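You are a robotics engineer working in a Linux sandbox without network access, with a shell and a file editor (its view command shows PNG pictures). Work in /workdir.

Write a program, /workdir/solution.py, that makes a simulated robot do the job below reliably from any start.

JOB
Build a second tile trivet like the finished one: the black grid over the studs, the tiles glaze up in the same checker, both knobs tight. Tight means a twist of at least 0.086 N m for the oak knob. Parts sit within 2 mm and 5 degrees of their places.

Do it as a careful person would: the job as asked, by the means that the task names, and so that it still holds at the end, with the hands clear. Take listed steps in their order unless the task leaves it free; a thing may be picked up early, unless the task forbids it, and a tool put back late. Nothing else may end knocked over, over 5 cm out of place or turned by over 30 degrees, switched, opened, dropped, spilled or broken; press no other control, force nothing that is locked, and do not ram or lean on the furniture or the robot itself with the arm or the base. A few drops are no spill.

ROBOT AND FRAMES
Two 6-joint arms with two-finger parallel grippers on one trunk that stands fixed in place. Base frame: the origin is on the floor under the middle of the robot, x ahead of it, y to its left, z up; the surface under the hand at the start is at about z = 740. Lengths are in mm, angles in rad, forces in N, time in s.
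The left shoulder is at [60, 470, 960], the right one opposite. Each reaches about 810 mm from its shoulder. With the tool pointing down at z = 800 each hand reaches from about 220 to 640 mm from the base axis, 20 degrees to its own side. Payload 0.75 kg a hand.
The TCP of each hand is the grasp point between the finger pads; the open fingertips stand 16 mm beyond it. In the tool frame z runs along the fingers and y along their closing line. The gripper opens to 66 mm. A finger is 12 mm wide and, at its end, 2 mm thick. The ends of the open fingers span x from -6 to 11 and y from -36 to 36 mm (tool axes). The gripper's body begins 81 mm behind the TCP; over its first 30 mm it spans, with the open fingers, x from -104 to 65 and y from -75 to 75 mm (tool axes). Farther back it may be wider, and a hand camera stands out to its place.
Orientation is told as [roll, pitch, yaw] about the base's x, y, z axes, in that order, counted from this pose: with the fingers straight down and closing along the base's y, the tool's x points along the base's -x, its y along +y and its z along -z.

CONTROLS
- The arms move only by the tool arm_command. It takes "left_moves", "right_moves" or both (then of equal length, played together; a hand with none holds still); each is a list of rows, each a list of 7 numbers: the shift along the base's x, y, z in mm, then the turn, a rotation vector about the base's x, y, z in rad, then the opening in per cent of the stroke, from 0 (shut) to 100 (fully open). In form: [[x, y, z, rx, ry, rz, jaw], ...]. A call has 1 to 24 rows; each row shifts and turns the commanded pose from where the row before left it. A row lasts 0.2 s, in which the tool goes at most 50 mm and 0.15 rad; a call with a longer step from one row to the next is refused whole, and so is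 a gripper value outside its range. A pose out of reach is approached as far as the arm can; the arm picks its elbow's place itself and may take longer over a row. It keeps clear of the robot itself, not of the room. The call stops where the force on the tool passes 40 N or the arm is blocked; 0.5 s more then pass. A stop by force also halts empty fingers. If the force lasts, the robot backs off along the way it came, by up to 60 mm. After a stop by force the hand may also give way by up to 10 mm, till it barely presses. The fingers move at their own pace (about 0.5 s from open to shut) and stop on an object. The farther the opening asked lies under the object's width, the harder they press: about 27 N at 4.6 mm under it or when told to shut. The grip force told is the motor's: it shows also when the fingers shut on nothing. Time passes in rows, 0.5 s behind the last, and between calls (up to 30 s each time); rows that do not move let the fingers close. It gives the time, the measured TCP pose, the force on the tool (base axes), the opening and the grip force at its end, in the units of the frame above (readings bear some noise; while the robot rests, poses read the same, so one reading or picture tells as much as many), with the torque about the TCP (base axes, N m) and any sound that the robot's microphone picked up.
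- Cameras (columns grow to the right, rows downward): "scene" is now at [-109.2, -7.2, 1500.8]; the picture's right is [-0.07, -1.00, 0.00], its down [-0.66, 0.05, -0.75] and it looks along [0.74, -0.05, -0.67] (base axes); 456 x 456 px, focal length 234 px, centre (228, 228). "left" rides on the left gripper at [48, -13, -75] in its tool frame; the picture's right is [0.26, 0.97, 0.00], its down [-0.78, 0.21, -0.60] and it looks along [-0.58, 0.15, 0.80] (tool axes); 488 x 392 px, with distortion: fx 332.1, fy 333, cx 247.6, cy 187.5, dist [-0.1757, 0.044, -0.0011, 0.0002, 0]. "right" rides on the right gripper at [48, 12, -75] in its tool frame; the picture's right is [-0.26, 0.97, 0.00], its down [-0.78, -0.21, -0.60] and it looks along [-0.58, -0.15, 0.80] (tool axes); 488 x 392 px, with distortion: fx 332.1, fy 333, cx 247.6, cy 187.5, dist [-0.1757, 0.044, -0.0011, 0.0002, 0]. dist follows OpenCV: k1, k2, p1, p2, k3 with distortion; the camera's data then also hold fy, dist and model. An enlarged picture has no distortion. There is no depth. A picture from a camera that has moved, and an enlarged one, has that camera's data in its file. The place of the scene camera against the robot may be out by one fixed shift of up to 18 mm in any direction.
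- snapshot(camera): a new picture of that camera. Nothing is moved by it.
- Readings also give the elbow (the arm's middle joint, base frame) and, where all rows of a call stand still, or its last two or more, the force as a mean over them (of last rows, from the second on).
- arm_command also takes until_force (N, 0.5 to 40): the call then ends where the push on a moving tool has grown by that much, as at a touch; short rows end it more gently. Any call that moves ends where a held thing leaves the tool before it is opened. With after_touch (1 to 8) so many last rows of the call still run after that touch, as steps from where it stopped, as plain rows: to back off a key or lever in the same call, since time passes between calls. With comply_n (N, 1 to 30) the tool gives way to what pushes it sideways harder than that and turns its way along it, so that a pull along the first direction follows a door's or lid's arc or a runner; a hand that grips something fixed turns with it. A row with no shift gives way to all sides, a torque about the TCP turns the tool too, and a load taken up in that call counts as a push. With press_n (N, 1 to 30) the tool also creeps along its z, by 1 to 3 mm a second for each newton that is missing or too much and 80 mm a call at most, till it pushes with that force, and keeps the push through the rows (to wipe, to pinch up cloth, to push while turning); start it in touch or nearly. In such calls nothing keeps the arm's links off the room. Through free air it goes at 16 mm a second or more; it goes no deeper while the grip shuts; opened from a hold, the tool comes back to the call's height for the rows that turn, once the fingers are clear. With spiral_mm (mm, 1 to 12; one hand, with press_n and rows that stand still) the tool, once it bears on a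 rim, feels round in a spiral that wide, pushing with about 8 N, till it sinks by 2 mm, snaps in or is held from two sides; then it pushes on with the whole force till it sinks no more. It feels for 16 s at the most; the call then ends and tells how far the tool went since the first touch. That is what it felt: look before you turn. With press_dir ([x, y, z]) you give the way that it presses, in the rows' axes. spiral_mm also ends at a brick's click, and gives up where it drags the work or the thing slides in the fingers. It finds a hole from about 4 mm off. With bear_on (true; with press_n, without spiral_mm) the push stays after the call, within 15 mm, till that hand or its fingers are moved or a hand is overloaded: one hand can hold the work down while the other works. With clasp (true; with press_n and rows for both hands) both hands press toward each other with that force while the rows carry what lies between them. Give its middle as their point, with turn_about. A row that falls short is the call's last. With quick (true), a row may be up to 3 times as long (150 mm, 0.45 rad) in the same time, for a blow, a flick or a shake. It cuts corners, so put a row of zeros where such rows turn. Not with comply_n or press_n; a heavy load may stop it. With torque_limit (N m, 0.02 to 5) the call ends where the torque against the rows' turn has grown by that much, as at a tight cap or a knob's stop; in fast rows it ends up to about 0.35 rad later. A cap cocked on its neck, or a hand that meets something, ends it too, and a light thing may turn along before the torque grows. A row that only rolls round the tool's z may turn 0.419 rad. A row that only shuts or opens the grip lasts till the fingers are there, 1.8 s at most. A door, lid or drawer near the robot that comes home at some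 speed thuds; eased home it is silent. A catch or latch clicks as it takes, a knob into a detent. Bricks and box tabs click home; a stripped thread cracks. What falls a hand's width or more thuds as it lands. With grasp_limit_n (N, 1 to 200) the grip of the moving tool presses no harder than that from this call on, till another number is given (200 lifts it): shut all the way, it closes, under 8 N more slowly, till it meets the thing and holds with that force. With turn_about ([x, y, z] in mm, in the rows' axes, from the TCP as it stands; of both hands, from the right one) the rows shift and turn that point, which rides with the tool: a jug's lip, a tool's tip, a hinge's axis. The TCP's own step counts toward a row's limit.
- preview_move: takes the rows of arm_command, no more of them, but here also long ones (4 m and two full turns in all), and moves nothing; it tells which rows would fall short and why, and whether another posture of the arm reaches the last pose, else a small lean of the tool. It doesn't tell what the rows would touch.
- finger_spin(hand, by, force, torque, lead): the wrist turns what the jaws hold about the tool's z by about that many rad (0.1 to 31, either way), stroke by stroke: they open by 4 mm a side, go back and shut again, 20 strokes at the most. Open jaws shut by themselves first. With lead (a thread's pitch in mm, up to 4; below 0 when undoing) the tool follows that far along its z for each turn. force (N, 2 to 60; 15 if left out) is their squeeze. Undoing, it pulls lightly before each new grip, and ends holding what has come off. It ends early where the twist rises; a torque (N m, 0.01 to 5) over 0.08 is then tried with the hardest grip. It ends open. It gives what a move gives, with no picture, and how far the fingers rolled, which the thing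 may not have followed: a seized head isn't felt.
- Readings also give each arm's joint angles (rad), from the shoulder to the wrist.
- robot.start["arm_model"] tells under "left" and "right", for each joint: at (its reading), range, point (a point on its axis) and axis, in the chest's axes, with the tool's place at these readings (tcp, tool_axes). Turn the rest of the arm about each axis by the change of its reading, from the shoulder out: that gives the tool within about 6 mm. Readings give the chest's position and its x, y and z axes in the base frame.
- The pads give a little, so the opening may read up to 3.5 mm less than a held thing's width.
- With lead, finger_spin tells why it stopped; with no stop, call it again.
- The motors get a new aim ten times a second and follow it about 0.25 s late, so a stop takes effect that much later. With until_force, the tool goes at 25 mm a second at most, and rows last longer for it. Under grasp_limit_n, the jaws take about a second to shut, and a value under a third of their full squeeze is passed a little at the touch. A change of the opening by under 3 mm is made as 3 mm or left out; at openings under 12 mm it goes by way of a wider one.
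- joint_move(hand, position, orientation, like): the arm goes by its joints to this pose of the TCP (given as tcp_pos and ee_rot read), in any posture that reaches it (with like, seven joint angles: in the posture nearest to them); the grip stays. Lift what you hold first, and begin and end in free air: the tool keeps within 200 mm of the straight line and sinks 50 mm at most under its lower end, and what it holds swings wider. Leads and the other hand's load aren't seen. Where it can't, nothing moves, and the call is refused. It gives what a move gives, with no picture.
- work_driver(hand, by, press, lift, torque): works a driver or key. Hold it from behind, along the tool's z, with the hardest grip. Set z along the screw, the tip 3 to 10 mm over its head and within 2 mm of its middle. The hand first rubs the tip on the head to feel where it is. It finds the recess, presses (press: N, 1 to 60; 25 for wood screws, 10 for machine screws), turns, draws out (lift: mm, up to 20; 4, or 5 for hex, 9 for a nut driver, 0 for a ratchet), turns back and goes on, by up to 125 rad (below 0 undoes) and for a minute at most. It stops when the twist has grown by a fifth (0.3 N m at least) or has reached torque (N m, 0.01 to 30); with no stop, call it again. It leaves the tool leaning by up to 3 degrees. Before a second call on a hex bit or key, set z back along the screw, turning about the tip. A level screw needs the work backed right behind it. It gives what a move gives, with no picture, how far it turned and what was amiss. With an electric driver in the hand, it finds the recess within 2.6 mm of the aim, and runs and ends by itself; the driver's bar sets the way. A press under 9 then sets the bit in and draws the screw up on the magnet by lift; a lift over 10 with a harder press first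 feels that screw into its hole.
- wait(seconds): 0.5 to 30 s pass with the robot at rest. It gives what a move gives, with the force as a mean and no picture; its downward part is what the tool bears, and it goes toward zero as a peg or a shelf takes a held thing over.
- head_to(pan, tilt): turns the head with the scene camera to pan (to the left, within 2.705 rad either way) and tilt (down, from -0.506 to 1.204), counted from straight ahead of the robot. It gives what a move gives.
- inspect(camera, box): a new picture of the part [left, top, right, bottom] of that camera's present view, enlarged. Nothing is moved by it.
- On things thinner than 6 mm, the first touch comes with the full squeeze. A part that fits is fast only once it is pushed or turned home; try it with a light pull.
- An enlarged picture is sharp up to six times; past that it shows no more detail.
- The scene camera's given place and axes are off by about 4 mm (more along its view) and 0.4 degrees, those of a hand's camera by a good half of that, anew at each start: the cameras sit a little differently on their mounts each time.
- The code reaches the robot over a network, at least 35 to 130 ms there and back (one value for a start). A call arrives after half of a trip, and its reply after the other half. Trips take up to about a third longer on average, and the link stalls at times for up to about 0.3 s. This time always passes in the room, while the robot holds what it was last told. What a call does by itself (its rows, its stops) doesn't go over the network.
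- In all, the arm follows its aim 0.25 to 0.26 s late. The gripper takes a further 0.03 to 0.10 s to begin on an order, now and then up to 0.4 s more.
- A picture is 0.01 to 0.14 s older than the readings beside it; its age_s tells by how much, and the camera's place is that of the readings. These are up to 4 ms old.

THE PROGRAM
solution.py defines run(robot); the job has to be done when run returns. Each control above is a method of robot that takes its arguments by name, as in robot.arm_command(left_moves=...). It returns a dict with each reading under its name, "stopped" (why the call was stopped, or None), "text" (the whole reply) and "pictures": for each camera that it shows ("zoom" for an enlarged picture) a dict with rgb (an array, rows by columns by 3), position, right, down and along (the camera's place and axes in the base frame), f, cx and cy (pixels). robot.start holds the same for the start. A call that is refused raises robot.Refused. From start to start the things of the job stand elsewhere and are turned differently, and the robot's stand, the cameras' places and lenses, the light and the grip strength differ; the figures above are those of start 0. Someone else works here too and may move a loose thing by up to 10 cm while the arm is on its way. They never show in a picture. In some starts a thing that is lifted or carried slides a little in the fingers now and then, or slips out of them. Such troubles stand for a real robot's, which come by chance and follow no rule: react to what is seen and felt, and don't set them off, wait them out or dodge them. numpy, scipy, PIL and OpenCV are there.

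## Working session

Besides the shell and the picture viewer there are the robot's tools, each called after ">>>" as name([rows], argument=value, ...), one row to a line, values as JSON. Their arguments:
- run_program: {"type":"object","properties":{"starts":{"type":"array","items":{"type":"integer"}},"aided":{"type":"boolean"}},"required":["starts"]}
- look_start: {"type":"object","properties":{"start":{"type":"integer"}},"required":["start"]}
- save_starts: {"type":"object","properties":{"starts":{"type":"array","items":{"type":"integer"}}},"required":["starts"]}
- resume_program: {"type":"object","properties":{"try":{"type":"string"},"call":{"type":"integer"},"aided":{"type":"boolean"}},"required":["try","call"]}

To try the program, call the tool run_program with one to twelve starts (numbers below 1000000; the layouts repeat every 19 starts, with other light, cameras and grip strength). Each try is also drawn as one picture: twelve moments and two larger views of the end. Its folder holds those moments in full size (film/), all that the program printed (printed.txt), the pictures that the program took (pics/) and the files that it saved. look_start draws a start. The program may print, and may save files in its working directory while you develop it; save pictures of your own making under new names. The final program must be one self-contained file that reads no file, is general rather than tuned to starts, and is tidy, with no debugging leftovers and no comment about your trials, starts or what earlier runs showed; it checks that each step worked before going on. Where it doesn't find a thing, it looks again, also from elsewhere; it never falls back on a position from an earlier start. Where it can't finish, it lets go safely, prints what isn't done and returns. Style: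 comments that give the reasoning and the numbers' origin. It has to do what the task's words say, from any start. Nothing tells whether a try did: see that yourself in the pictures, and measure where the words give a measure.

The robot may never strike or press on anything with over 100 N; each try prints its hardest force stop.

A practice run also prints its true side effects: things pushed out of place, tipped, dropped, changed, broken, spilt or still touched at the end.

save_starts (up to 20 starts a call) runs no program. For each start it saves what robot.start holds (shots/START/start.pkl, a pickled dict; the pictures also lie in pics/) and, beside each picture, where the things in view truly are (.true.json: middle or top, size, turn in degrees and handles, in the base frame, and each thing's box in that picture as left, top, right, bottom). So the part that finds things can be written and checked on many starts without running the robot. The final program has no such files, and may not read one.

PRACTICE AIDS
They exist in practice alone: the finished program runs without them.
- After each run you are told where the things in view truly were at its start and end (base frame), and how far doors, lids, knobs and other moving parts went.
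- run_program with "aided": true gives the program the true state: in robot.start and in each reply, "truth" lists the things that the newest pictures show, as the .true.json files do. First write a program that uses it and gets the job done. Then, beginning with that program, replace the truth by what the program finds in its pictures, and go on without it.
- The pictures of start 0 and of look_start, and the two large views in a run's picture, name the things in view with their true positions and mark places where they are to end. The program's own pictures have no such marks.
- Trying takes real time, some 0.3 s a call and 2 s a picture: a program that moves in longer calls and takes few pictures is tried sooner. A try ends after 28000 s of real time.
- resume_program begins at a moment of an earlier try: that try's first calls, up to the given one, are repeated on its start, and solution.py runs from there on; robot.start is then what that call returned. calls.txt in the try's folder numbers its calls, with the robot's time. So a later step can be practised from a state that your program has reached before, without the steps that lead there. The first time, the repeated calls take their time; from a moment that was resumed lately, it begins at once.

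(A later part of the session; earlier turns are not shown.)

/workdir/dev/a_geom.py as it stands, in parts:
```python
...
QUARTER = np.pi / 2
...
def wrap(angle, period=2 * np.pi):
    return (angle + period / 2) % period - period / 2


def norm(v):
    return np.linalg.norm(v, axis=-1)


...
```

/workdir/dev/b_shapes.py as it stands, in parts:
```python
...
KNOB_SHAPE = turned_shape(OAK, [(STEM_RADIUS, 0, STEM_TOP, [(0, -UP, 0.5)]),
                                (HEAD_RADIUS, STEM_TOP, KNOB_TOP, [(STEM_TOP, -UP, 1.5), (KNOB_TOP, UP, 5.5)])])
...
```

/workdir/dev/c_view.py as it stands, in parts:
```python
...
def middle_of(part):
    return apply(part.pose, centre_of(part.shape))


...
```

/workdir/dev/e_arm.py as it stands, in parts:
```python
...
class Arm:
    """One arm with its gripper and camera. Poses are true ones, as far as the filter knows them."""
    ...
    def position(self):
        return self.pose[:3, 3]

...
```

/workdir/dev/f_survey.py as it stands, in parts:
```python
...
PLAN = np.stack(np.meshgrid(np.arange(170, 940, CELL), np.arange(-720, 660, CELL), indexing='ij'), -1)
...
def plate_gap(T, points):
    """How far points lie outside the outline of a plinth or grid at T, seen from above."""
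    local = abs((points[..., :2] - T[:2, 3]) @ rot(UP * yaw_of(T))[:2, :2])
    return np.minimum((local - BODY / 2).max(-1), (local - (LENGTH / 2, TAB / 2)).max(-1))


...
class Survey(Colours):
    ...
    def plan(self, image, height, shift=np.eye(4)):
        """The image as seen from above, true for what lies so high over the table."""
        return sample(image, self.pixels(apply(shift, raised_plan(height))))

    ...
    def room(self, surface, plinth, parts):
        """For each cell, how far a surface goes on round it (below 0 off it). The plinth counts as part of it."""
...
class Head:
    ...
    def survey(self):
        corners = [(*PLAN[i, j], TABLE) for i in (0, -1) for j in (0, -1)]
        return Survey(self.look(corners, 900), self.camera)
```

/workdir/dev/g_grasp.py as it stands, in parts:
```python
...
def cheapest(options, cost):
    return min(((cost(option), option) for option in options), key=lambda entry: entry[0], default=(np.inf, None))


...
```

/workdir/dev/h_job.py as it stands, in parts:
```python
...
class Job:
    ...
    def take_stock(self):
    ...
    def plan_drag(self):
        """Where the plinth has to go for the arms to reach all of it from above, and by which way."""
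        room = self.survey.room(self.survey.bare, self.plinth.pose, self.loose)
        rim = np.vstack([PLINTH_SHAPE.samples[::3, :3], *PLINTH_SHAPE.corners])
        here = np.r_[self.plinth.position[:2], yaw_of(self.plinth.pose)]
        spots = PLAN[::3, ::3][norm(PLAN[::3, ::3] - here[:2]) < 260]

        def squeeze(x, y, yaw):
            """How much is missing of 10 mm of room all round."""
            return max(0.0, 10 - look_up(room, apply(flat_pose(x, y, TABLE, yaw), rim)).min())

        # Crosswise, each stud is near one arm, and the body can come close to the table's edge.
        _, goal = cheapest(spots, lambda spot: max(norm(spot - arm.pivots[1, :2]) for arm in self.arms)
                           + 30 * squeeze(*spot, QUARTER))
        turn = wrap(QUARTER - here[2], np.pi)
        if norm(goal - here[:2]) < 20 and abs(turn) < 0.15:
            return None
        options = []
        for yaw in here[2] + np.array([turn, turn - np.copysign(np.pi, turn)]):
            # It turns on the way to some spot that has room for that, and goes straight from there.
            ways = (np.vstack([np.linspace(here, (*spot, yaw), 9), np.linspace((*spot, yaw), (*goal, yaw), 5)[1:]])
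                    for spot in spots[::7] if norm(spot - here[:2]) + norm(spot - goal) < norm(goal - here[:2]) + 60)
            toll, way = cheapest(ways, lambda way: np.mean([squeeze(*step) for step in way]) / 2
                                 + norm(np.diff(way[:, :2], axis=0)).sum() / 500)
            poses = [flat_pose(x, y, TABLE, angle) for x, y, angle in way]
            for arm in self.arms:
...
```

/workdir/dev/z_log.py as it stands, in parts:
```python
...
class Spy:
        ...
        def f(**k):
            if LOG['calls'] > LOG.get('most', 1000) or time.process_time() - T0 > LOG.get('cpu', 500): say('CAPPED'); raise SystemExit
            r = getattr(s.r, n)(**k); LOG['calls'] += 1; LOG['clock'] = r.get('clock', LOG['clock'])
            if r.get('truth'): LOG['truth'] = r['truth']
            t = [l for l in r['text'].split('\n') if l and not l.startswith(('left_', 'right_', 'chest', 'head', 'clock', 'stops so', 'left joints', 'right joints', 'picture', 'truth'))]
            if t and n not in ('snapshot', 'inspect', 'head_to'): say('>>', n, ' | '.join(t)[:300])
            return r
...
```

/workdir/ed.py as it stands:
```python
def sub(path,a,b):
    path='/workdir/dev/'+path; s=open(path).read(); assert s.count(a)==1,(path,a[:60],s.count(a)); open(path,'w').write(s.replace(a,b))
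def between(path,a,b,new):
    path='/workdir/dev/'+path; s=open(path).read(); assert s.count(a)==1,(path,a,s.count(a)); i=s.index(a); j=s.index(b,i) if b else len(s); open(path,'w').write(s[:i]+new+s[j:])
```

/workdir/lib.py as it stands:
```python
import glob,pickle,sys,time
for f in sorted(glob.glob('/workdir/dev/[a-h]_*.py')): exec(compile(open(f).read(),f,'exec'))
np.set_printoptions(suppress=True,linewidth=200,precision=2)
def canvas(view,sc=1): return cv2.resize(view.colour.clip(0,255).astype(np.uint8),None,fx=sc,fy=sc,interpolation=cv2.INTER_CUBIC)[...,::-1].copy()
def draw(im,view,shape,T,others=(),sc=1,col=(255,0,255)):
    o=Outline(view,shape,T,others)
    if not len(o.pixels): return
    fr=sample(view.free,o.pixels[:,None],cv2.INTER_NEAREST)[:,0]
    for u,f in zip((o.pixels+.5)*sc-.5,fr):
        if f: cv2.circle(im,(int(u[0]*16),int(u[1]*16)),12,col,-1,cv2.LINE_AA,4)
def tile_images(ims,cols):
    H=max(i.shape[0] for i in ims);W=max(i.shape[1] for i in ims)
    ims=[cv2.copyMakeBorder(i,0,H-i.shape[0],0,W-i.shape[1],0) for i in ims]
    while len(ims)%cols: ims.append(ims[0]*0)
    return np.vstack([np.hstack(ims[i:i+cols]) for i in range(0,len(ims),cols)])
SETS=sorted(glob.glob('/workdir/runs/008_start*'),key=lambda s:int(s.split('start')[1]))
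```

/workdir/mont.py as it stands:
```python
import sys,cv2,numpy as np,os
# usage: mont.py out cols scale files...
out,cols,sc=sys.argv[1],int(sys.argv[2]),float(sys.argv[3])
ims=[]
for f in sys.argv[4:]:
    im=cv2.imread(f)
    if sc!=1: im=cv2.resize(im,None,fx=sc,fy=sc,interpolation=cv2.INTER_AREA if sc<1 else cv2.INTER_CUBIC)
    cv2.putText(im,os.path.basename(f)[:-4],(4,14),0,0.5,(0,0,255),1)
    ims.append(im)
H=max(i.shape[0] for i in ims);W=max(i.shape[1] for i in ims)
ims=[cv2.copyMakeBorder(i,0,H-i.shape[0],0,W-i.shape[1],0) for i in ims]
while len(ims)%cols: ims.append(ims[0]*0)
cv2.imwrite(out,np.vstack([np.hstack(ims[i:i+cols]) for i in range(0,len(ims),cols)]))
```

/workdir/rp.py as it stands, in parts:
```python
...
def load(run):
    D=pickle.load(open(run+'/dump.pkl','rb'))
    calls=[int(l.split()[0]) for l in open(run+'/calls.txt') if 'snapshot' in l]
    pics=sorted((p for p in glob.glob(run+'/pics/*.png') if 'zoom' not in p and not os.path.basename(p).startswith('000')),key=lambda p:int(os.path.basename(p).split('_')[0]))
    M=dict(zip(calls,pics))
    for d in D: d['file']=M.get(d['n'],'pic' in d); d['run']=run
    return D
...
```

View /workdir/v/b72.png

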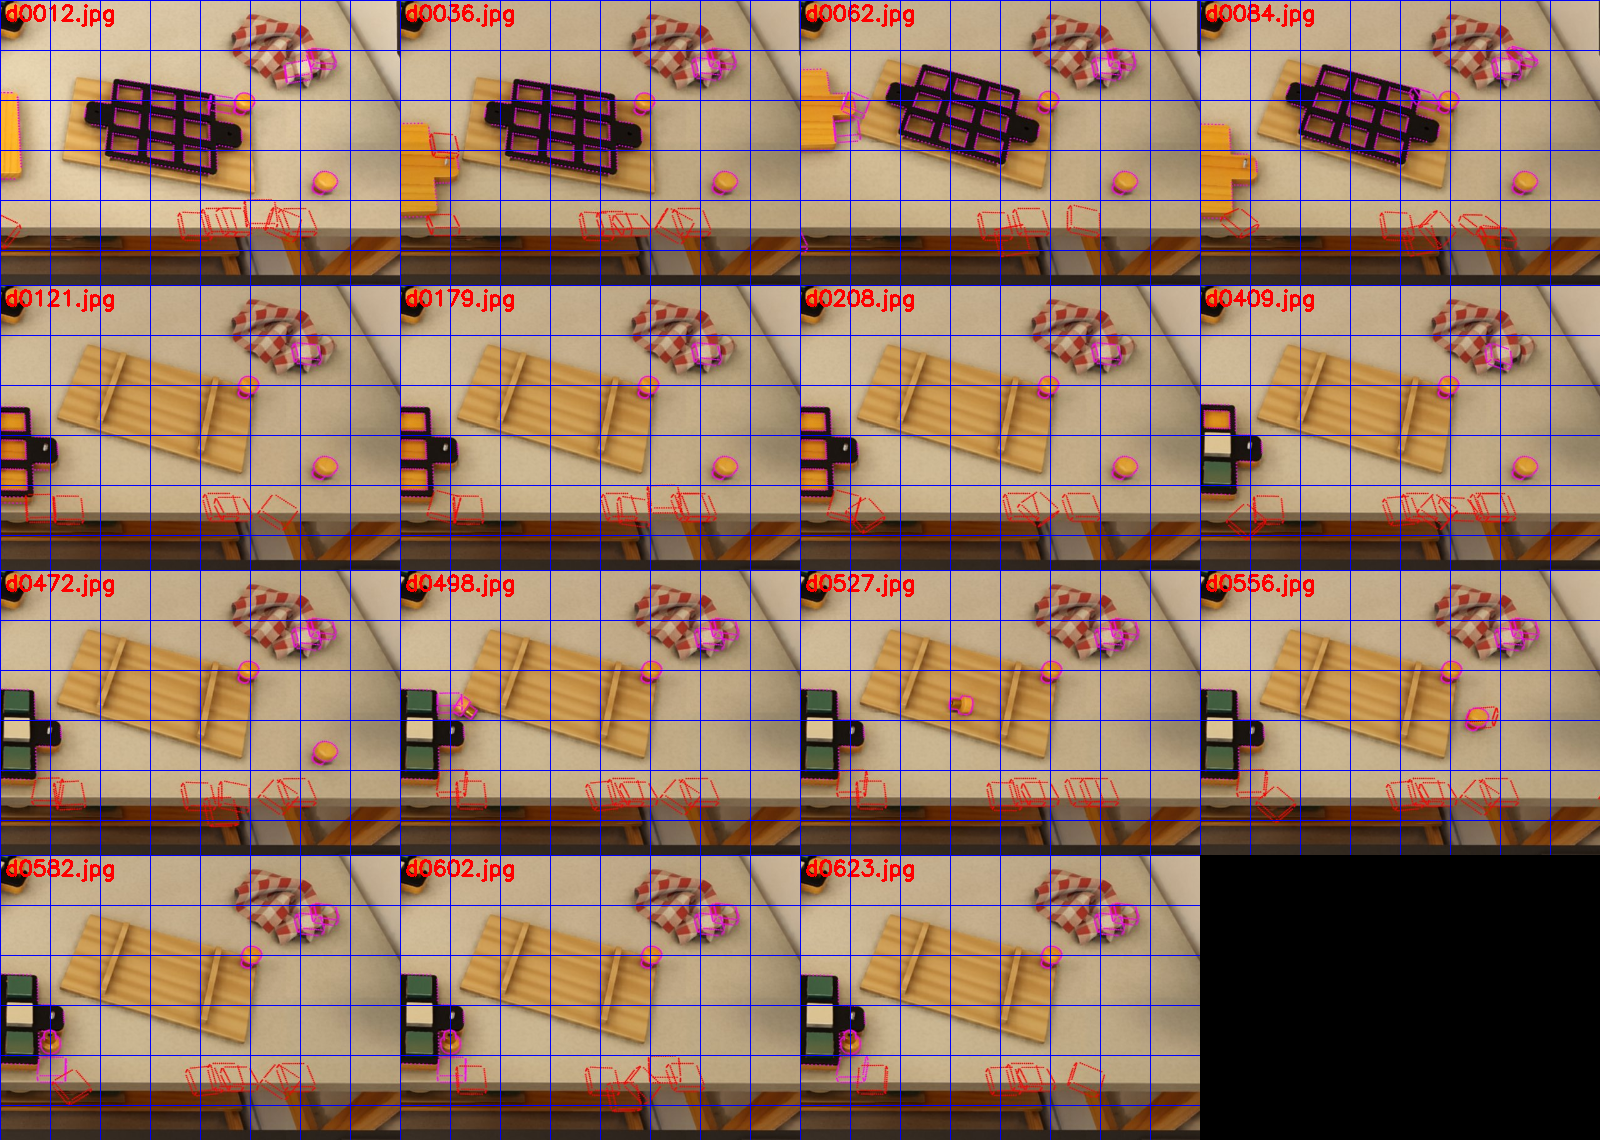

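```bash
cd /workdir; sed -n 1,58p runs/044_start72/log.txt | cut -c1-150; echo; for f in runs/03[5-9]_*/log.txt runs/04[0-4]_*/log.txt; do n=$(grep -c " drag cost" $f); [ $n -gt 1 ] && echo $f $n; done; python mont.py v/b.png 3 0.33 runs/044_start72/d0036.jpg runs/044_start72/d0062.jpg runs/044_start72/d0084.jpg
```

```text
   2     1 take_stock 
  12     5   see plinth 0.97 d12.8/0.5 [487.2  21.5 740. ] yaw-0.0 tilt0.1
  12     5   see plinth 0.97 d1.2/0.2 [487.7  21.7 740. ] yaw-0.0 tilt0.0
  12     5   see grid 0.97 d1.6/1.4 [ 496.5 -298.1  761.3] yaw77.4 tilt0.1
  12     5 take_stock: edge 314.0 on False filled 0 loose c[595 179 744]0.98 c[521 254 744]0.97 c[444 179 745]0.97 c[519 179 745]0.92 g[445 253 746]0.
  12     5 drag cost 2.8 to [410.   0. 740.] yaw-90.0 tilt0.0
  14    30   travel: left miss[-1.2 -0.7 -1.3] [ 0.3  0.3 -0.2] F[-7.  9. -0.]
  15    30   see plinth 1.00 d21.3/3.7 [485.3  22.2 740. ] yaw0.1 tilt0.1
  16    33   travel: left miss[0.4 1.1 0.1] [-0.1  0.1  0.4] F[-9.  9.  1.]
  17    33   see plinth 0.99 d1.6/0.4 [484.3  21.8 740. ] yaw0.2 tilt0.1
  18    38   travel: left miss[-0.3  0.8 -1.2] [ 0.4  0.1 -0.3] F[-10.  14.  -0.]
  19    38   see plinth 0.99 d0.6/0.2 [484.6  21.7 740. ] yaw0.2 tilt0.1
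  19    38   grab left plinth tilt-0 q[ 0.97  0.81  1.   -0.06  1.38  0.98]
  20    41     settle: True miss[-0.3 -0.3  1.1] [-0.  -0.1  0. ] F[ 2. -2.  4.]
  21    42     grip: 0 -> 47.9
  24    55   push: miss[-1.1  1.3 -2.3] [-0.1 -0.1  0.4] F[-10.  10.   1.]
  24    55   settle: True miss[-1.1  1.3 -0.3] [-0.1 -0.1  0.4] F[-10.  10.   1.]
  24    55   release at [409.7   1.3 739.8] yaw-89.6 tilt0.1
  25    56     grip: 66 -> 66.0
  26    58 take_stock 
  36    61   see plinth 0.95 d2.4/0.3 [412.4   3.2 739.9] yaw-88.2 tilt0.1
  36    61   see grid 0.97 d1.5/1.6 [ 495.  -298.4  761.3] yaw77.5 tilt0.1
  36    61 take_stock: edge 312.0 on False filled 0 loose c[518 254 744]0.98 c[441 178 746]0.98 c[592 179 745]0.98 g[442 253 746]0.94 g[592 253 747]0.
  36    61 drag cost 5.9 to [542. -12. 740.] yaw-90.0 tilt0.0
  37    83   travel: right miss[-1.3 -0.7 -1.1] [-0.   0.2  0.2] F[ -6. -10.   0.]
  38    83   see plinth 0.83 d23.1/3.2 [411.9   3.1 739.9] yaw-88.2 tilt0.1
  39    86   travel: right miss[-0.9 -0.  -0.2] [-0.4 -0.  -0.2] F[ -7. -10.   1.]
  40    86   see plinth 0.90 d3.7/0.2 [410.5   2.7 739.9] yaw-88.4 tilt0.1
  42    95   travel: right miss[-0.8 -1.5 -2.7] [-0.4  0.2  0.5] F[11. 10. -3.]
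  43    95   see plinth 0.97 d2.2/0.6 [410.1   2.8 740. ] yaw-88.6 tilt0.1
  43    95   grab right plinth tilt-19 q[0.71 0.51 1.59 0.35 0.86 1.99]
  45    99     settle: True miss[1.1 0.3 1.1] [ 0.2 -0.1  0.2] F[2. 2. 4.]
  46   100     grip: 0 -> 47.9
  48   107   push: miss[-6.5  2.9 -1.1] [-0.3 -0.4  1.8] F[-16.  -9.   2.]
  50   109   settle: False miss[-2.4  4.3  0.8] [ 0.1 -0.5  1.4] F[-17. -10.   6.]
  50   109   release at [537.   -7.7 741.1] yaw-88.6 tilt0.5
  51   111     >> arm_command right hand out of reach, approached as far as the arm can: row 1 (row 1: the arm can't take that pose from this posture;
  51   111     grip: 66 -> 66.0
  52   112 take_stock 
  62   116   see plinth 0.94 d0.2/0.3 [538.1  -1.9 740. ] yaw-87.7 tilt0.1
  62   116   see grid 0.99 d1.4/0.2 [ 519.1 -302.3  761.4] yaw68.1 tilt0.1
  62   116 take_stock: edge 310.0 on False filled 0 loose c[439 178 746]0.98 c[517 253 744]0.98 c[592 178 744]0.97 g[591 252 746]0.94 g[441 252 746]0.
  62   116 drag cost 7.5 to [416.   6. 740.] yaw-90.0 tilt0.0
  65   147   travel: left miss[-1.3  0.6 -1.8] [0.1 0.2 0. ] F[-14.   9.   0.]
  66   147   see plinth 1.00 d1.9/0.4 [536.6  -1.6 740.1] yaw-87.5 tilt0.1
  66   147   grab left plinth tilt-19 q[0.57 0.83 1.   0.26 1.17 2.09]
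  68   151     settle: True miss[ 0.3  0.1 -0.6] [0.1 0.  0. ] F[-14.   9.   4.]
  69   152     grip: 0 -> 47.9
  70   157   push: miss[-4.4 -1.5 -0.8] [ 0.1 -0.  -1.3] F[-9.  8.  2.]
  72   159   settle: False miss[-2.9 -2.1  0.5] [ 0.  -0.1 -1.3] F[-10.   8.   9.]
  72   159   release at [410.6   4.  740.4] yaw-91.3 tilt0.1
  73   161     grip: 66 -> 65.7
  74   163 take_stock 
  84   166   see plinth 0.90 d0.6/0.8 [409.9   5.5 739.9] yaw-91.3 tilt0.1
  84   166   see grid 0.99 d1.1/0.3 [ 518.9 -302.   761.4] yaw68.3 tilt0.1
  84   166 take_stock: edge 310.0 on False filled 0 loose c[515 253 744]0.98 c[589 178 745]0.98 c[438 178 745]0.97 g[589 253 746]0.94 g[439 252 746]0.
  84   166 lay_grid 
  86   189   travel: right miss[-0.9 -1.3 -1.3] [0.  0.  0.1] F[-14.  -6.  -1.]

runs/036_start23/log.txt 2
runs/036_start25/log.txt 2
runs/036_start33/log.txt 2
runs/036_start34/log.txt 3
runs/041_start41/log.txt 3
runs/041_start53/log.txt 2
runs/042_start55/log.txt 3
runs/043_start57/log.txt 3
runs/043_start66/log.txt 2
runs/043_start72/log.txt 3
runs/044_start57/log.txt 3
runs/044_start72/log.txt 3
```

View /workdir/v/b.png

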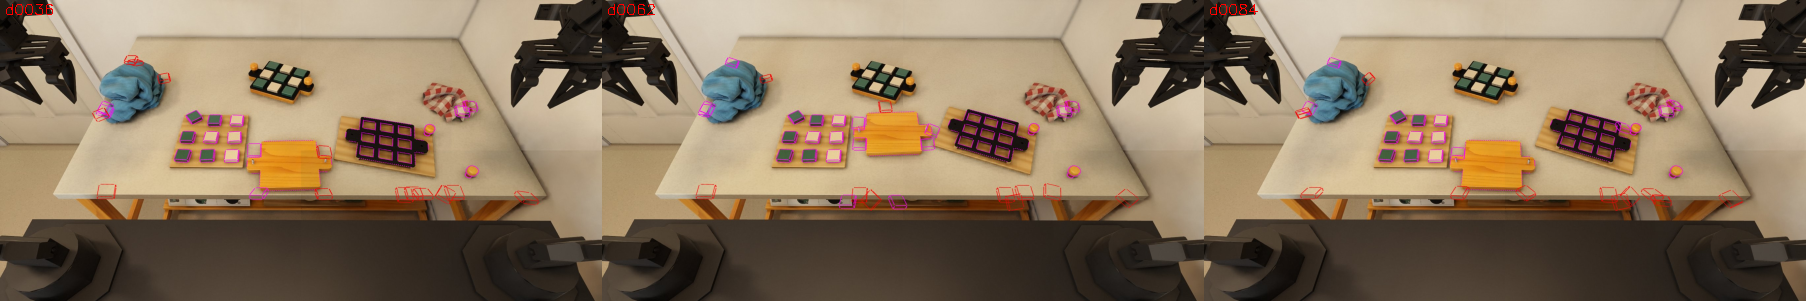

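```bash
cd /workdir; for f in runs/03[5-9]_*/log.txt runs/04[0-4]_*/log.txt; do n=$(grep -c " drag cost" $f); if [ $n -gt 1 ]; then echo $f; awk '/lay_grid/{exit} /drag cost|TROUBLE|release at/{print}' $f | cut -c1-100;  fi; done; ls runs/03[5-9]_*/log.txt runs/04[0-4]_*/log.txt | wc -l
```

```text
runs/036_start23/log.txt
  12     4 drag cost 0.8 to [362.   0. 740.] yaw90.0 tilt0.0
  26    47   release at [371.    5.4 739.6] yaw92.1 tilt0.2
  38    53 drag cost 0.1 to [350.   0. 740.] yaw90.0 tilt0.0
  46    87   release at [359.7   4.7 740.8] yaw91.4 tilt0.4
runs/036_start25/log.txt
  12     5 drag cost 0.5 to [368.  18. 740.] yaw90.0 tilt0.0
  25    44   release at [374.1  20.6 739.9] yaw91.3 tilt0.1
runs/036_start33/log.txt
  12     4 drag cost 0.8 to [356.   0. 740.] yaw90.0 tilt0.0
  27    51   release at [363.8  -4.2 739.5] yaw87.9 tilt0.3
runs/036_start34/log.txt
  12     5 drag cost 0.9 to [404.  12. 740.] yaw-90.0 tilt0.0
  25    64   release at [410.2  14.7 741.5] yaw-88.8 tilt0.2
  37    70 drag cost 7.7 to [506.   0. 740.] yaw90.0 tilt0.0
  51   120   release at [501.5   5.3 741.7] yaw90.8 tilt0.2
  63   127 drag cost 0.5 to [404.   6. 740.] yaw90.0 tilt0.0
  73   171   release at [412.5   9.5 740.5] yaw91.8 tilt0.1
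runs/041_start41/log.txt
  12     5 drag cost 0.8 to [362. -48. 740.] yaw-90.0 tilt0.0
  25    49   release at [368.2 -45.6 740.6] yaw-88.8 tilt0.2
  37    55 drag cost 3.5 to [362. -96. 740.] yaw-90.0 tilt0.0
  48    89   release at [361.2 -97.  739.7] yaw-89.5 tilt0.2
  60    96 drag cost 0.2 to [362. -48. 740.] yaw-90.0 tilt0.0
  68   127   release at [361.1 -50.5 738.8] yaw-89.3 tilt0.6
runs/041_start53/log.txt
  12     5 drag cost 1.2 to [452. -12. 740.] yaw90.0 tilt0.0
  27    63   release at [460.8 -17.6 742. ] yaw88.4 tilt0.3
  39    69 drag cost 2.9 to [416.  -6. 740.] yaw90.0 tilt0.0
  48   107   release at [422.5  -9.2 739.9] yaw88.4 tilt0.1
runs/042_start55/log.txt
  12     5 drag cost 0.8 to [410. -30. 740.] yaw-90.0 tilt0.0
  26    55   release at [413.9 -32.  740.2] yaw-90.6 tilt0.1
  38    62 drag cost 4.7 to [404. -84. 740.] yaw-90.0 tilt0.0
  46   103   release at [398.9 -79.6 741. ] yaw-88.9 tilt0.2
  58   109 drag cost 0.6 to [404. -36. 740.] yaw-90.0 tilt0.0
  66   147   release at [410.4 -40.8 740.1] yaw-91.3 tilt0.2
runs/043_start57/log.txt
  12     5 drag cost 0.7 to [398.  18. 740.] yaw90.0 tilt0.0
  27    63   release at [404.4  20.3 740. ] yaw91.4 tilt0.2
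  39    70 drag cost 7.1 to [506.  24. 740.] yaw90.0 tilt0.0
  47   110   release at [509.6  26.4 741. ] yaw90.8 tilt0.3
  59   116 drag cost 0.5 to [398.  18. 740.] yaw90.0 tilt0.0
  68   160   release at [406.   21.3 739.9] yaw91.7 tilt0.1
runs/043_start66/log.txt
  12     4 drag cost 0.4 to [350.  72. 740.] yaw-90.0 tilt0.0
  21    44     TROUBLE the hand has come down on something
  31    48 drag cost 0.4 to [350.  72. 740.] yaw-90.0 tilt0.0
  39    82   release at [352.8  74.1 739.9] yaw-89.3 tilt0.2
runs/043_start72/log.txt
  12     5 drag cost 1.3 to [410.   0. 740.] yaw-90.0 tilt0.0
  26    65   release at [418.4   3.7 740. ] yaw-88.1 tilt0.3
  38    71 drag cost 7.4 to [512.  -6. 740.] yaw-90.0 tilt0.0
  52   120   release at [515.9  -8.4 741.8] yaw-90.5 tilt0.4
  64   127 drag cost 2.8 to [404.   0. 740.] yaw-90.0 tilt0.0
  77   177   release at [407.8  -0.8 742.2] yaw-90.9 tilt0.3
runs/044_start57/log.txt
  12     5 drag cost 3.7 to [398.  24. 740.] yaw-90.0 tilt0.0
  26    55   release at [401.6  25.3 741.2] yaw-89.2 tilt0.2
  38    61 drag cost 6.5 to [548.  18. 740.] yaw-90.0 tilt0.0
  45    97   release at [550.1  16.4 740.6] yaw-89.6 tilt0.5
  57   103 drag cost 3.9 to [398.  30. 740.] yaw-90.0 tilt0.0
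  67   145   release at [404.1  33.7 739.8] yaw-88.9 tilt0.1
runs/044_start72/log.txt
  12     5 drag cost 2.8 to [410.   0. 740.] yaw-90.0 tilt0.0
  24    55   release at [409.7   1.3 739.8] yaw-89.6 tilt0.1
  36    61 drag cost 5.9 to [542. -12. 740.] yaw-90.0 tilt0.0
  50   109   release at [537.   -7.7 741.1] yaw-88.6 tilt0.5
  62   116 drag cost 7.5 to [416.   6. 740.] yaw-90.0 tilt0.0
  72   159   release at [410.6   4.  740.4] yaw-91.3 tilt0.1
67
```

```bash
cd /workdir; ls runs/044_start72 | grep -v "^d0\|^d1" ; cat > /tmp/e.py <<'EOF'
import sys; sys.path.insert(0,'/workdir')
from ed import *
sub('h_job.py','''        # Crosswise, each stud is near one arm, and the body can come close to the table's edge.
        _, goal = cheapest(spots, lambda spot: max(norm(spot - arm.pivots[1, :2]) for arm in self.arms)
                           + 30 * squeeze(*spot, QUARTER))
        turn = wrap(QUARTER - here[2], np.pi)
        if norm(goal - here[:2]) < 20 and abs(turn) < 0.15:
            return None
''','''        def reach(spot):
            return max(norm(spot - arm.pivots[1, :2]) for arm in self.arms)

        # Crosswise, each stud is near one arm, and the body can come close to the table's edge.
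        _, goal = cheapest(spots, lambda spot: reach(spot) + 30 * squeeze(*spot, QUARTER))
        turn = wrap(QUARTER - here[2], np.pi)
        # Its own shadow makes the room round it look tight, so once it lies crosswise it is only ever drawn nearer.
        if abs(turn) < 0.15 and reach(here[:2]) < reach(goal) + 20:
            return None
''')
EOF
python /tmp/e.py; grep -h " drag cost" runs/03[5-9]_*/log.txt runs/04[0-4]_*/log.txt | awk '$1<14' | awk '{print $5}' | sort -n | tr '\n' ' '; for f in runs/03[5-9]_*/log.txt runs/04[0-4]_*/log.txt; do awk -v f=$f '/ drag cost/{if($5>1.5)print f,$0; exit}' $f; done | cut -c1-100
```

```text
calls.txt
dump.pkl
film
film.png
log.txt
pics
printed.txt
solution.py
0.2 0.2 0.3 0.3 0.3 0.3 0.4 0.4 0.4 0.4 0.4 0.4 0.4 0.4 0.4 0.5 0.5 0.5 0.5 0.5 0.5 0.5 0.5 0.5 0.5 0.5 0.5 0.6 0.6 0.6 0.6 0.6 0.6 0.7 0.7 0.7 0.7 0.7 0.7 0.7 0.8 0.8 0.8 0.8 0.8 0.8 0.8 0.8 0.8 0.8 0.8 0.8 0.8 0.8 0.8 0.8 0.9 1.2 1.3 1.4 1.7 2.3 2.8 3.6 3.7 3.7 runs/035_start9/log.txt   10     4 drag cost 1.7 to [350.  60. 740.] yaw90.0 tilt0.0
runs/037_start38/log.txt   12     5 drag cost 3.7 to [410.  24. 740.] yaw-90.0 tilt0.0
runs/042_start57/log.txt   12     5 drag cost 3.6 to [398.  24. 740.] yaw-90.0 tilt0.0
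runs/044_start57/log.txt   12     5 drag cost 3.7 to [398.  24. 740.] yaw-90.0 tilt0.0
runs/044_start68/log.txt   12     5 drag cost 2.3 to [350.  78. 740.] yaw90.0 tilt0.0
runs/044_start72/log.txt   12     5 drag cost 2.8 to [410.   0. 740.] yaw-90.0 tilt0.0
```

```bash
cd /workdir; cat > t38.py <<'EOF'
import cv2,glob,numpy as np,sys
rows=[]
for r in sys.argv[1:]:
    fs=[f for f in sorted(glob.glob(f'runs/{r}/d00*.jpg')) if cv2.imread(f).shape[1]>1500][:2]
    a,b=[cv2.imread(f) for f in fs]; h,w=a.shape[:2]
    c=cv2.addWeighted(a,.5,b,.5,0)[int(h*.2):int(h*.75),int(w*.2):int(w*.8)]
    c=cv2.resize(c,(750,int(750*c.shape[0]/c.shape[1]))); cv2.putText(c,r,(5,20),0,.7,(0,0,255),2); rows.append(c)
while len(rows)%2: rows.append(0*rows[0])
cv2.imwrite('v/b.png',np.vstack([np.hstack(rows[i:i+2]) for i in range(0,len(rows),2)]))
EOF
python t38.py 037_start38 042_start57 044_start57 043_start57 044_start68 035_start9; for r in 037_start38 043_start57; do sed -n 1,24p runs/$r/log.txt | grep "grab\|drag\|push\|see plinth" | cut -c1-110; done
```

```text
  12     5   see plinth 0.98 d21.2/2.1 [547.9  19.8 740. ] yaw-89.9 tilt0.1
  12     5   see plinth 0.98 d0.9/1.9 [548.1  19.9 740. ] yaw-89.9 tilt0.0
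  12     5 drag cost 3.7 to [410.  24. 740.] yaw-90.0 tilt0.0
  15    31   see plinth 0.87 d15.1/2.6 [544.7  21.5 740. ] yaw-89.9 tilt0.1
  17    35   see plinth 0.88 d5.6/0.3 [538.6  21.2 740. ] yaw-89.1 tilt0.1
  20    43   see plinth 1.00 d3.7/0.4 [536.5  22.1 740. ] yaw-88.9 tilt0.1
  20    43   grab left plinth tilt-19 q[0.52 0.8  1.06 0.31 1.14 1.94]
  25    55   push: miss[ 5.4  4.  -1.5] [0.  0.2 1.7] F[12. -6. -8.]
  39    64   see plinth 0.96 d0.8/0.5 [415.2  26.1 739.9] yaw-88.5 tilt0.1
  12     5   see plinth 0.94 d15.8/2.1 [536.6  25.5 740. ] yaw90.0 tilt0.1
  12     5   see plinth 0.93 d1.9/2.0 [537.3  25.7 740. ] yaw90.0 tilt0.0
  12     5 drag cost 0.7 to [398.  18. 740.] yaw90.0 tilt0.0
  15    37   see plinth 0.98 d4.9/2.1 [536.8  25.6 740. ] yaw89.9 tilt0.1
  17    41   see plinth 0.87 d0.9/0.6 [536.3  23.9 740. ] yaw90.1 tilt0.1
  20    50   see plinth 1.00 d2.1/0.2 [534.5  24.2 740. ] yaw90.3 tilt0.1
  20    50   grab left plinth tilt-19 q[0.52 0.8  1.06 0.3  1.14 1.95]
  25    61   push: miss[ 5.4  3.2 -2. ] [-0.1  0.2  1.7] F[12. -7. -8.]
  39    70   see plinth 0.96 d1.0/0.1 [403.4  20.6 739.9] yaw91.9 tilt0.1
  39    70 drag cost 7.1 to [506.  24. 740.] yaw90.0 tilt0.0Traceback (most recent call last):
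  File "/workdir/t38.py", line 5, in <module>
    a,b=[cv2.imread(f) for f in fs]; h,w=a.shape[:2]
    ^^^
ValueError: not enough values to unpack (expected 2, got 0)
```

View /workdir/v/b.png

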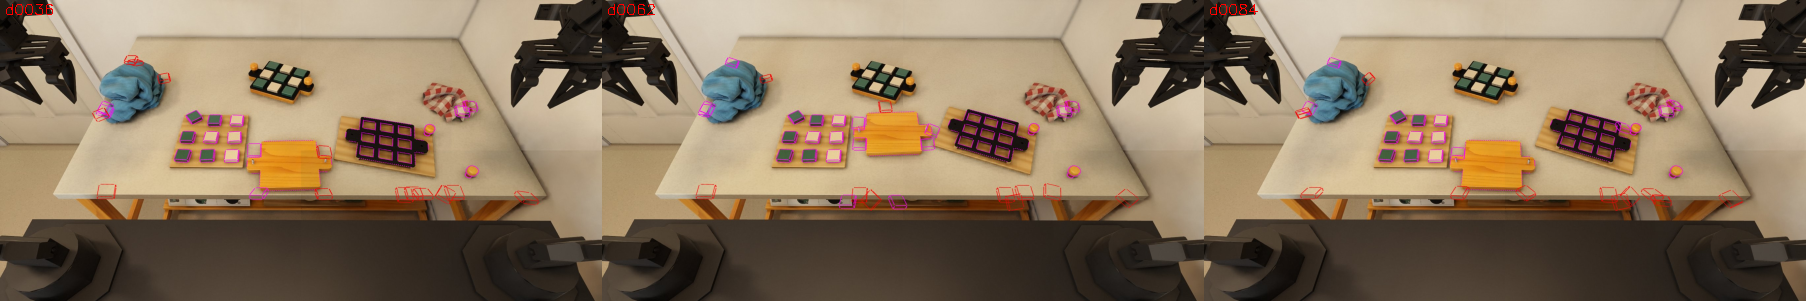

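```bash
cd /workdir; cat t23.py | head -30; cat rp.py | head -40; ls runs/044_start72/pics | sed -n 1,40p | tr '\n' ' '; cat runs/044_start72/pics/$(ls runs/044_start72/pics | grep zoom | grep json | head -1)
```

```text
from lib import *
class Cam:
    def __init__(s,T): s.pose=T; s.position=T[:3,3]
def surveys():
    for f in sorted(glob.glob('runs/*/drops.pkl')):
        D=pickle.load(open(f,'rb')); d=D[min(3,len(D)-1)]
        yield f,d,Survey(View(dict(d['pic'],rgb=cv2.imdecode(d['pic']['png'],1))),Cam(d['eye']))
if __name__=='__main__':
    ims=[]
    for f,d,s in surveys():
        g=s.ground(d['plinth'],s.tiles([(d['model'],45),(d['plinth'],10)]))
        im=s.plan(s.view.colour,0).clip(0,255).astype(np.uint8)[...,::-1].copy()
        im[(g.level>40)&(g.height>TABLE)]=(0,0,255); im[(g.level>40)&(g.height==TABLE)]=(255,0,0); im[abs(g.clear)<2]=(0,255,0)
        ims.append(im[::-1,::-1].copy())
    cv2.imwrite('/tmp/m.png',cv2.resize(tile_images(ims[:12],3),None,fx=.7,fy=.7,interpolation=cv2.INTER_AREA))
from lib import *
import json,os,re
SH={'plinth':PLINTH_SHAPE,'grid':GRID_SHAPE,'knob':KNOB_SHAPE,'stud':STUD_SHAPE,**TILE_SHAPES}
def load(run):
    D=pickle.load(open(run+'/dump.pkl','rb'))
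    calls=[int(l.split()[0]) for l in open(run+'/calls.txt') if 'snapshot' in l]
    pics=sorted((p for p in glob.glob(run+'/pics/*.png') if 'zoom' not in p and not os.path.basename(p).startswith('000')),key=lambda p:int(os.path.basename(p).split('_')[0]))
    M=dict(zip(calls,pics))
    for d in D: d['file']=M.get(d['n'],'pic' in d); d['run']=run
    return D
def view_of(d):
    if 'pic' in d: j=dict(d['pic'],rgb=cv2.imdecode(d['pic']['png'],1))
    else: j=json.load(open(d['file'][:-4]+'.json')); j['rgb']=cv2.imread(d['file'])[...,::-1]
    v=View(j); v.free=np.unpackbits(d['free'])[:v.free.size].reshape(v.free.shape); return v
def others_of(d): return [(SH[n],inv(d['eye'])@T) for n,T in d['others']]
000_left.json 000_left.png 000_right.json 000_right.png 000_scene.json 000_scene.png 002_scene.json 002_scene.png 005_zoom.json 005_zoom.png 006_zoom.json 006_zoom.png 007_zoom.json 007_zoom.png 008_zoom.json 008_zoom.png 009_zoom.json 009_zoom.png 010_zoom.json 010_zoom.png 011_zoom.json 011_zoom.png 012_zoom.json 012_zoom.png 016_left.json 016_left.png 018_left.json 018_left.png 021_left.json 021_left.png 034_zoom.json 034_zoom.png 035_zoom.json 035_zoom.png 036_zoom.json 036_zoom.png 037_zoom.json 037_zoom.png 038_zoom.json 038_zoom.png {"position": [-123.3, -0.0, 1480.6], "right": [0.0003, -1.0, 0.0], "down": [-0.814, -0.0003, -0.5809], "along": [0.5809, 0.0002, -0.814], "f": 904.6, "cx": 880.1, "cy": 510.7, "age_s": 0.025}
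```

```bash
cd /workdir; ls -d runs/*/pics | wc -l; for d in runs/04[0-4]_*; do echo -n "$(basename $d):$(ls $d/pics 2>/dev/null| grep -c zoom.png) "; done; cat > t39.py <<'EOF'
from lib import *
import json,os,sys
def pic(f):
    j=json.load(open(f[:-4]+'.json')); j['rgb']=cv2.imread(f)[...,::-1].copy(); return j
class Fake:
    start=pickle.load(open('shots/0/start.pkl','rb'))
    def __init__(s,run,k):
        s.scene=sorted(glob.glob(run+'/pics/*_scene.png'))[1]
        s.z=sorted(glob.glob(run+'/pics/*_zoom.png'),key=lambda f:int(os.path.basename(f).split('_')[0]))
        n=[int(os.path.basename(f).split('_')[0]) for f in s.z]; starts=[i for i in range(len(n)) if i==0 or n[i]!=n[i-1]+1]
        s.z=s.z[starts[k]:]
    def head_to(s,**k): pass
    def snapshot(s,**k): return dict(pictures=dict(scene=pic(s.scene)))
    def inspect(s,**k): return dict(pictures=dict(zoom=pic(s.z.pop(0))))
Arm.park=lambda s:None
def job(run,k):
    j=Job(Fake(run,k)); j.take_stock(); return j
def draw(j):
    s=j.survey; room=s.room(s.bare,j.plinth.pose,j.loose)
    im=s.plan(s.view.colour,0).clip(0,255).astype(np.uint8)[...,::-1].copy()
    im[room<0]=im[room<0]*(1,.4,1); im[abs(room-10)<1]=(0,0,255); im[abs(plate_gap(j.plinth.pose,PLAN))<1]=(255,0,0)
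    return cv2.resize(im[50:260,230:490][::-1,::-1].copy(),None,fx=2,fy=2)
if __name__=='__main__':
    ims=[]
    for r in sys.argv[1:]:
        for k in (0,1):
            j=job('runs/'+r,k); p=j.plan_drag(); ims.append(draw(j))
            print(r,k,j.plinth.position.round(),p and (round(p.cost,1),p.goal[-1][:2,3]))
    cv2.imwrite('v/b.png',tile_images(ims,4))
EOF
OMP_NUM_THREADS=1 python t39.py 044_start72 044_start57 043_start72 042_start55 2>&1 | tail
```

```text
130
040_start42:0 041_start39:141 041_start41:169 041_start47:158 041_start49:156 041_start50:144 041_start52:164 041_start53:192 041_start54:150 042_start55:132 042_start57:114 042_start58:114 042_start59:114 042_start66:116 042_start68:122 042_start70:124 042_start72:125 043_start55:158 043_start57:182 043_start58:217 043_start59:170 043_start66:196 043_start68:193 043_start70:116 043_start72:141 044_start25:145 044_start47:262 044_start57:329 044_start58:244 044_start66:128 044_start68:151 044_start72:375 044_start75:186 044_start72 0 [487.  22. 740.] (np.float64(2.8), array([410.,   0.]))
044_start72 1 [415.   4. 740.] None
044_start57 0 [537.  24. 740.] (np.float64(3.7), array([398.,  24.]))
044_start57 1 [403.  28. 740.] None
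043_start72 0 [487.  21. 740.] (np.float64(1.3), array([410.,   0.]))
043_start72 1 [422.   8. 740.] None
042_start55 0 [548. -55. 740.] (np.float64(0.8), array([410., -30.]))
042_start55 1 [420. -32. 740.] None
```

View /workdir/v/b.png

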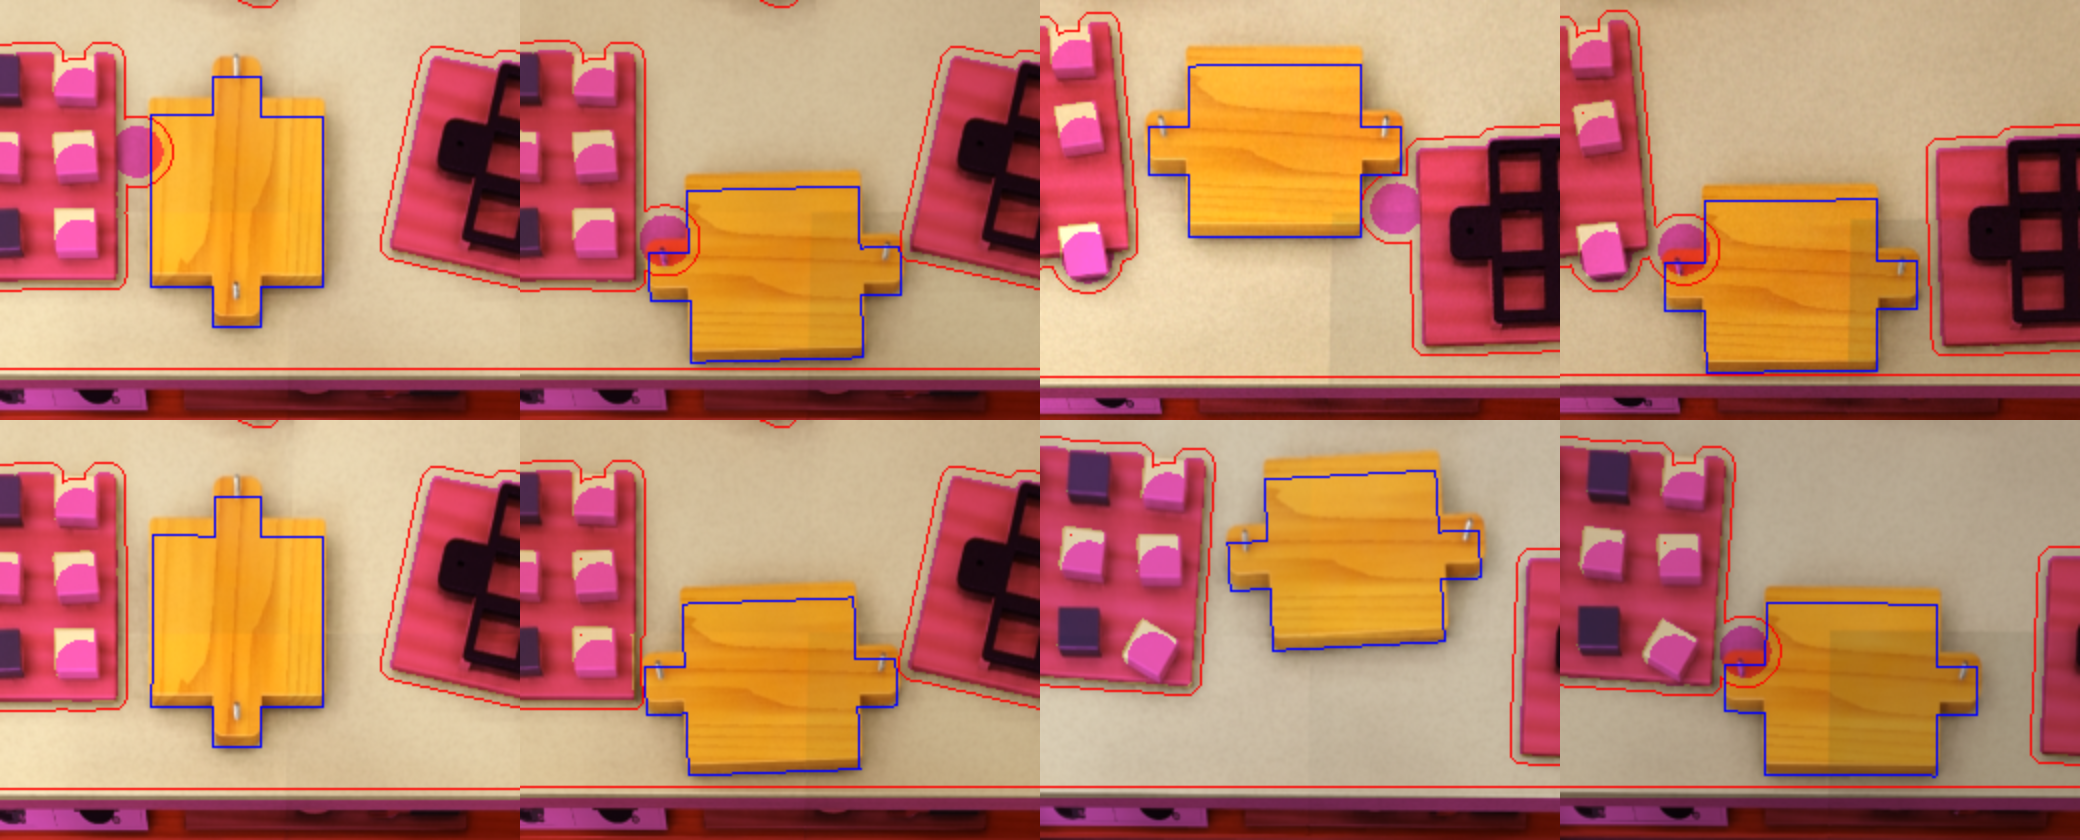

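```bash
cd /workdir; cat > /tmp/e.py <<'EOF'
import sys; sys.path.insert(0,'/workdir')
from ed import *
sub('h_job.py','''        room = self.survey.room(self.survey.bare, self.plinth.pose, self.loose)
''','''        # A patch of table between the plinth and a board can pass for a cream tile, but not for a good one.
        room = self.survey.room(self.survey.bare, self.plinth.pose, [part for part in self.loose if part.support > 0.85])
''')
sub('h_job.py','''        # Its own shadow makes the room round it look tight, so once it lies crosswise it is only ever drawn nearer.
''','')
EOF
python /tmp/e.py; cat > t40.py <<'EOF'
from t39 import *
for r in sys.argv[1:]:
    out=[]
    for k in (0,1):
        j=job('runs/'+r,k); p=j.plan_drag()
        near=[(name,round(q.support,2)) for q in j.loose for name in ['k' if q.shape is KNOB_SHAPE else 'c' if q.shape.tint is None else 'g'] if plate_gap(j.plinth.pose,middle_of(q))<40]
        out.append(f"{j.plinth.position[:2].round()} {p and (round(float(p.cost),1),p.goal[-1][:2,3])} {[(a,float(b)) for a,b in near]}")
    print(r,' | '.join(out),flush=True)
EOF
(OMP_NUM_THREADS=1 python t40.py 044_start72 044_start57 042_start55 041_start41 041_start53 043_start57 044_start68 > /tmp/a.txt 2>&1 &  OMP_NUM_THREADS=1 python t40.py 041_start39 041_start47 041_start49 041_start50 041_start52 041_start54 044_start75 > /tmp/b.txt 2>&1; wait); cat /tmp/a.txt /tmp/b.txt
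```

```text
044_start72 [487.  22.] (1.4, array([410.,   0.])) [('c', 0.7)] | [415.   4.] None [('c', 0.77)]
044_start57 [537.  24.] (3.7, array([398.,  24.])) [('c', 0.85)] | [403.  28.] None [('c', 0.7)]
042_start55 [548. -55.] (0.8, array([410., -30.])) [] | [420. -32.] None [('c', 0.73)]
041_start41 [453. -77.] (0.8, array([362., -48.])) [] | [372. -46.] None []
041_start53 [494.   7.] (1.1, array([416., -12.])) [('c', 0.69)] | [467. -19.] (0.5, array([416., -12.])) []
043_start57 [537.  26.] (0.7, array([398.,  18.])) [] | [405.  22.] None [('c', 0.78), ('c', 0.73)]
044_start68 [459.  89.] (0.3, array([350.,  78.])) [('c', 0.74)] | [355.  87.] None []
041_start39 [494.  22.] (0.5, array([404.,   0.])) [] | [418.  -6.] None []
041_start47 [496.  80.] (0.4, array([356.,  72.])) [] | [374.  80.] None [('c', 0.72), ('c', 0.72), ('c', 0.72)]
041_start49 [451.  88.] (0.3, array([344.,  78.])) [] | [347.  86.] None []
041_start50 [494.  78.] (0.7, array([398.,  60.])) [] | [405.  60.] None []
041_start52 [435.   8.] (0.8, array([344.,   0.])) [] | [354. -10.] None []
041_start54 [442.  73.] (0.6, array([344.,  42.])) [] | [354.  46.] None []
044_start75 [402.  22.] (0.2, array([326.,   0.])) [] | [334.   0.] None []
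```

```bash
cd /workdir; cat > /tmp/e.py <<'EOF'
import sys; sys.path.insert(0,'/workdir')
from ed import *
sub('h_job.py','''        # A patch of table between the plinth and a board can pass for a cream tile, but not for a good one.
        room = self.survey.room(self.survey.bare, self.plinth.pose, [part for part in self.loose if part.support > 0.85])
''','''        # A patch of table between the plinth and a board can pass for a cream tile, so only sure parts count.
        room = self.survey.room(self.survey.bare, self.plinth.pose, filter(self.sure, self.loose))
''')
EOF
python /tmp/e.py; OMP_NUM_THREADS=1 python t40.py 044_start57 044_start72; grep -n "self.loose" dev/h_job.py | cut -c1-150
```

```text
044_start57 [537.  24.] (0.7, array([398.,  18.])) [('c', 0.85)] | [403.  28.] None [('c', 0.7)]
044_start72 [487.  22.] (1.4, array([410.,   0.])) [('c', 0.7)] | [415.   4.] None [('c', 0.77)]
30:        self.loose, self.sighted = [], []            # the parts still to be built in, and all hints at such parts
56:        return self.fitted() + self.loose + [Sighting(STUD_SHAPE, self.stud(x), 1) for x in STUDS]
60:        return self.fitted()[:2] + [other for other in self.fitted()[2:] + self.loose
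132:        self.loose = survey.tiles(taken) + survey.knobs(taken)
133:        self.sighted = self.loose + [part for part in self.sighted if not close_to(middle_of(part), self.loose, 30)]
136:            self.before = self.before or Stock(survey, inv(self.head.camera.pose) @ self.plinth.pose, list(self.loose))
188:                         for score, point in self.survey.changes(self.before, shift, self.fitted(), self.loose)]
208:        eye, known, stances = camera.pose, self.fitted() + self.loose, stances_of(shape)
247:        found = [part for part in self.loose if part.shape in shapes and self.sure(part)][:count]
248:        self.loose = [part for part in self.loose if part.shape not in shapes] + found
259:                self.loose.append(seen)
356:        self.loose = [other for other in self.loose if norm(middle_of(other) - middle_of(part)) > 12] + [seen]
364:        self.loose = [other for other in self.loose if norm(middle_of(other) - middle_of(part)) > 1]
442:        room = self.survey.room(self.survey.bare, self.plinth.pose, filter(self.sure, self.loose))
493:                          raised(plinth.pose, PLINTH_TOP), self.loose)
589:            self.loose += parts
606:            parts = [part for part in self.loose if part.shape is TILE_SHAPES[self.pattern[pocket]]]
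```

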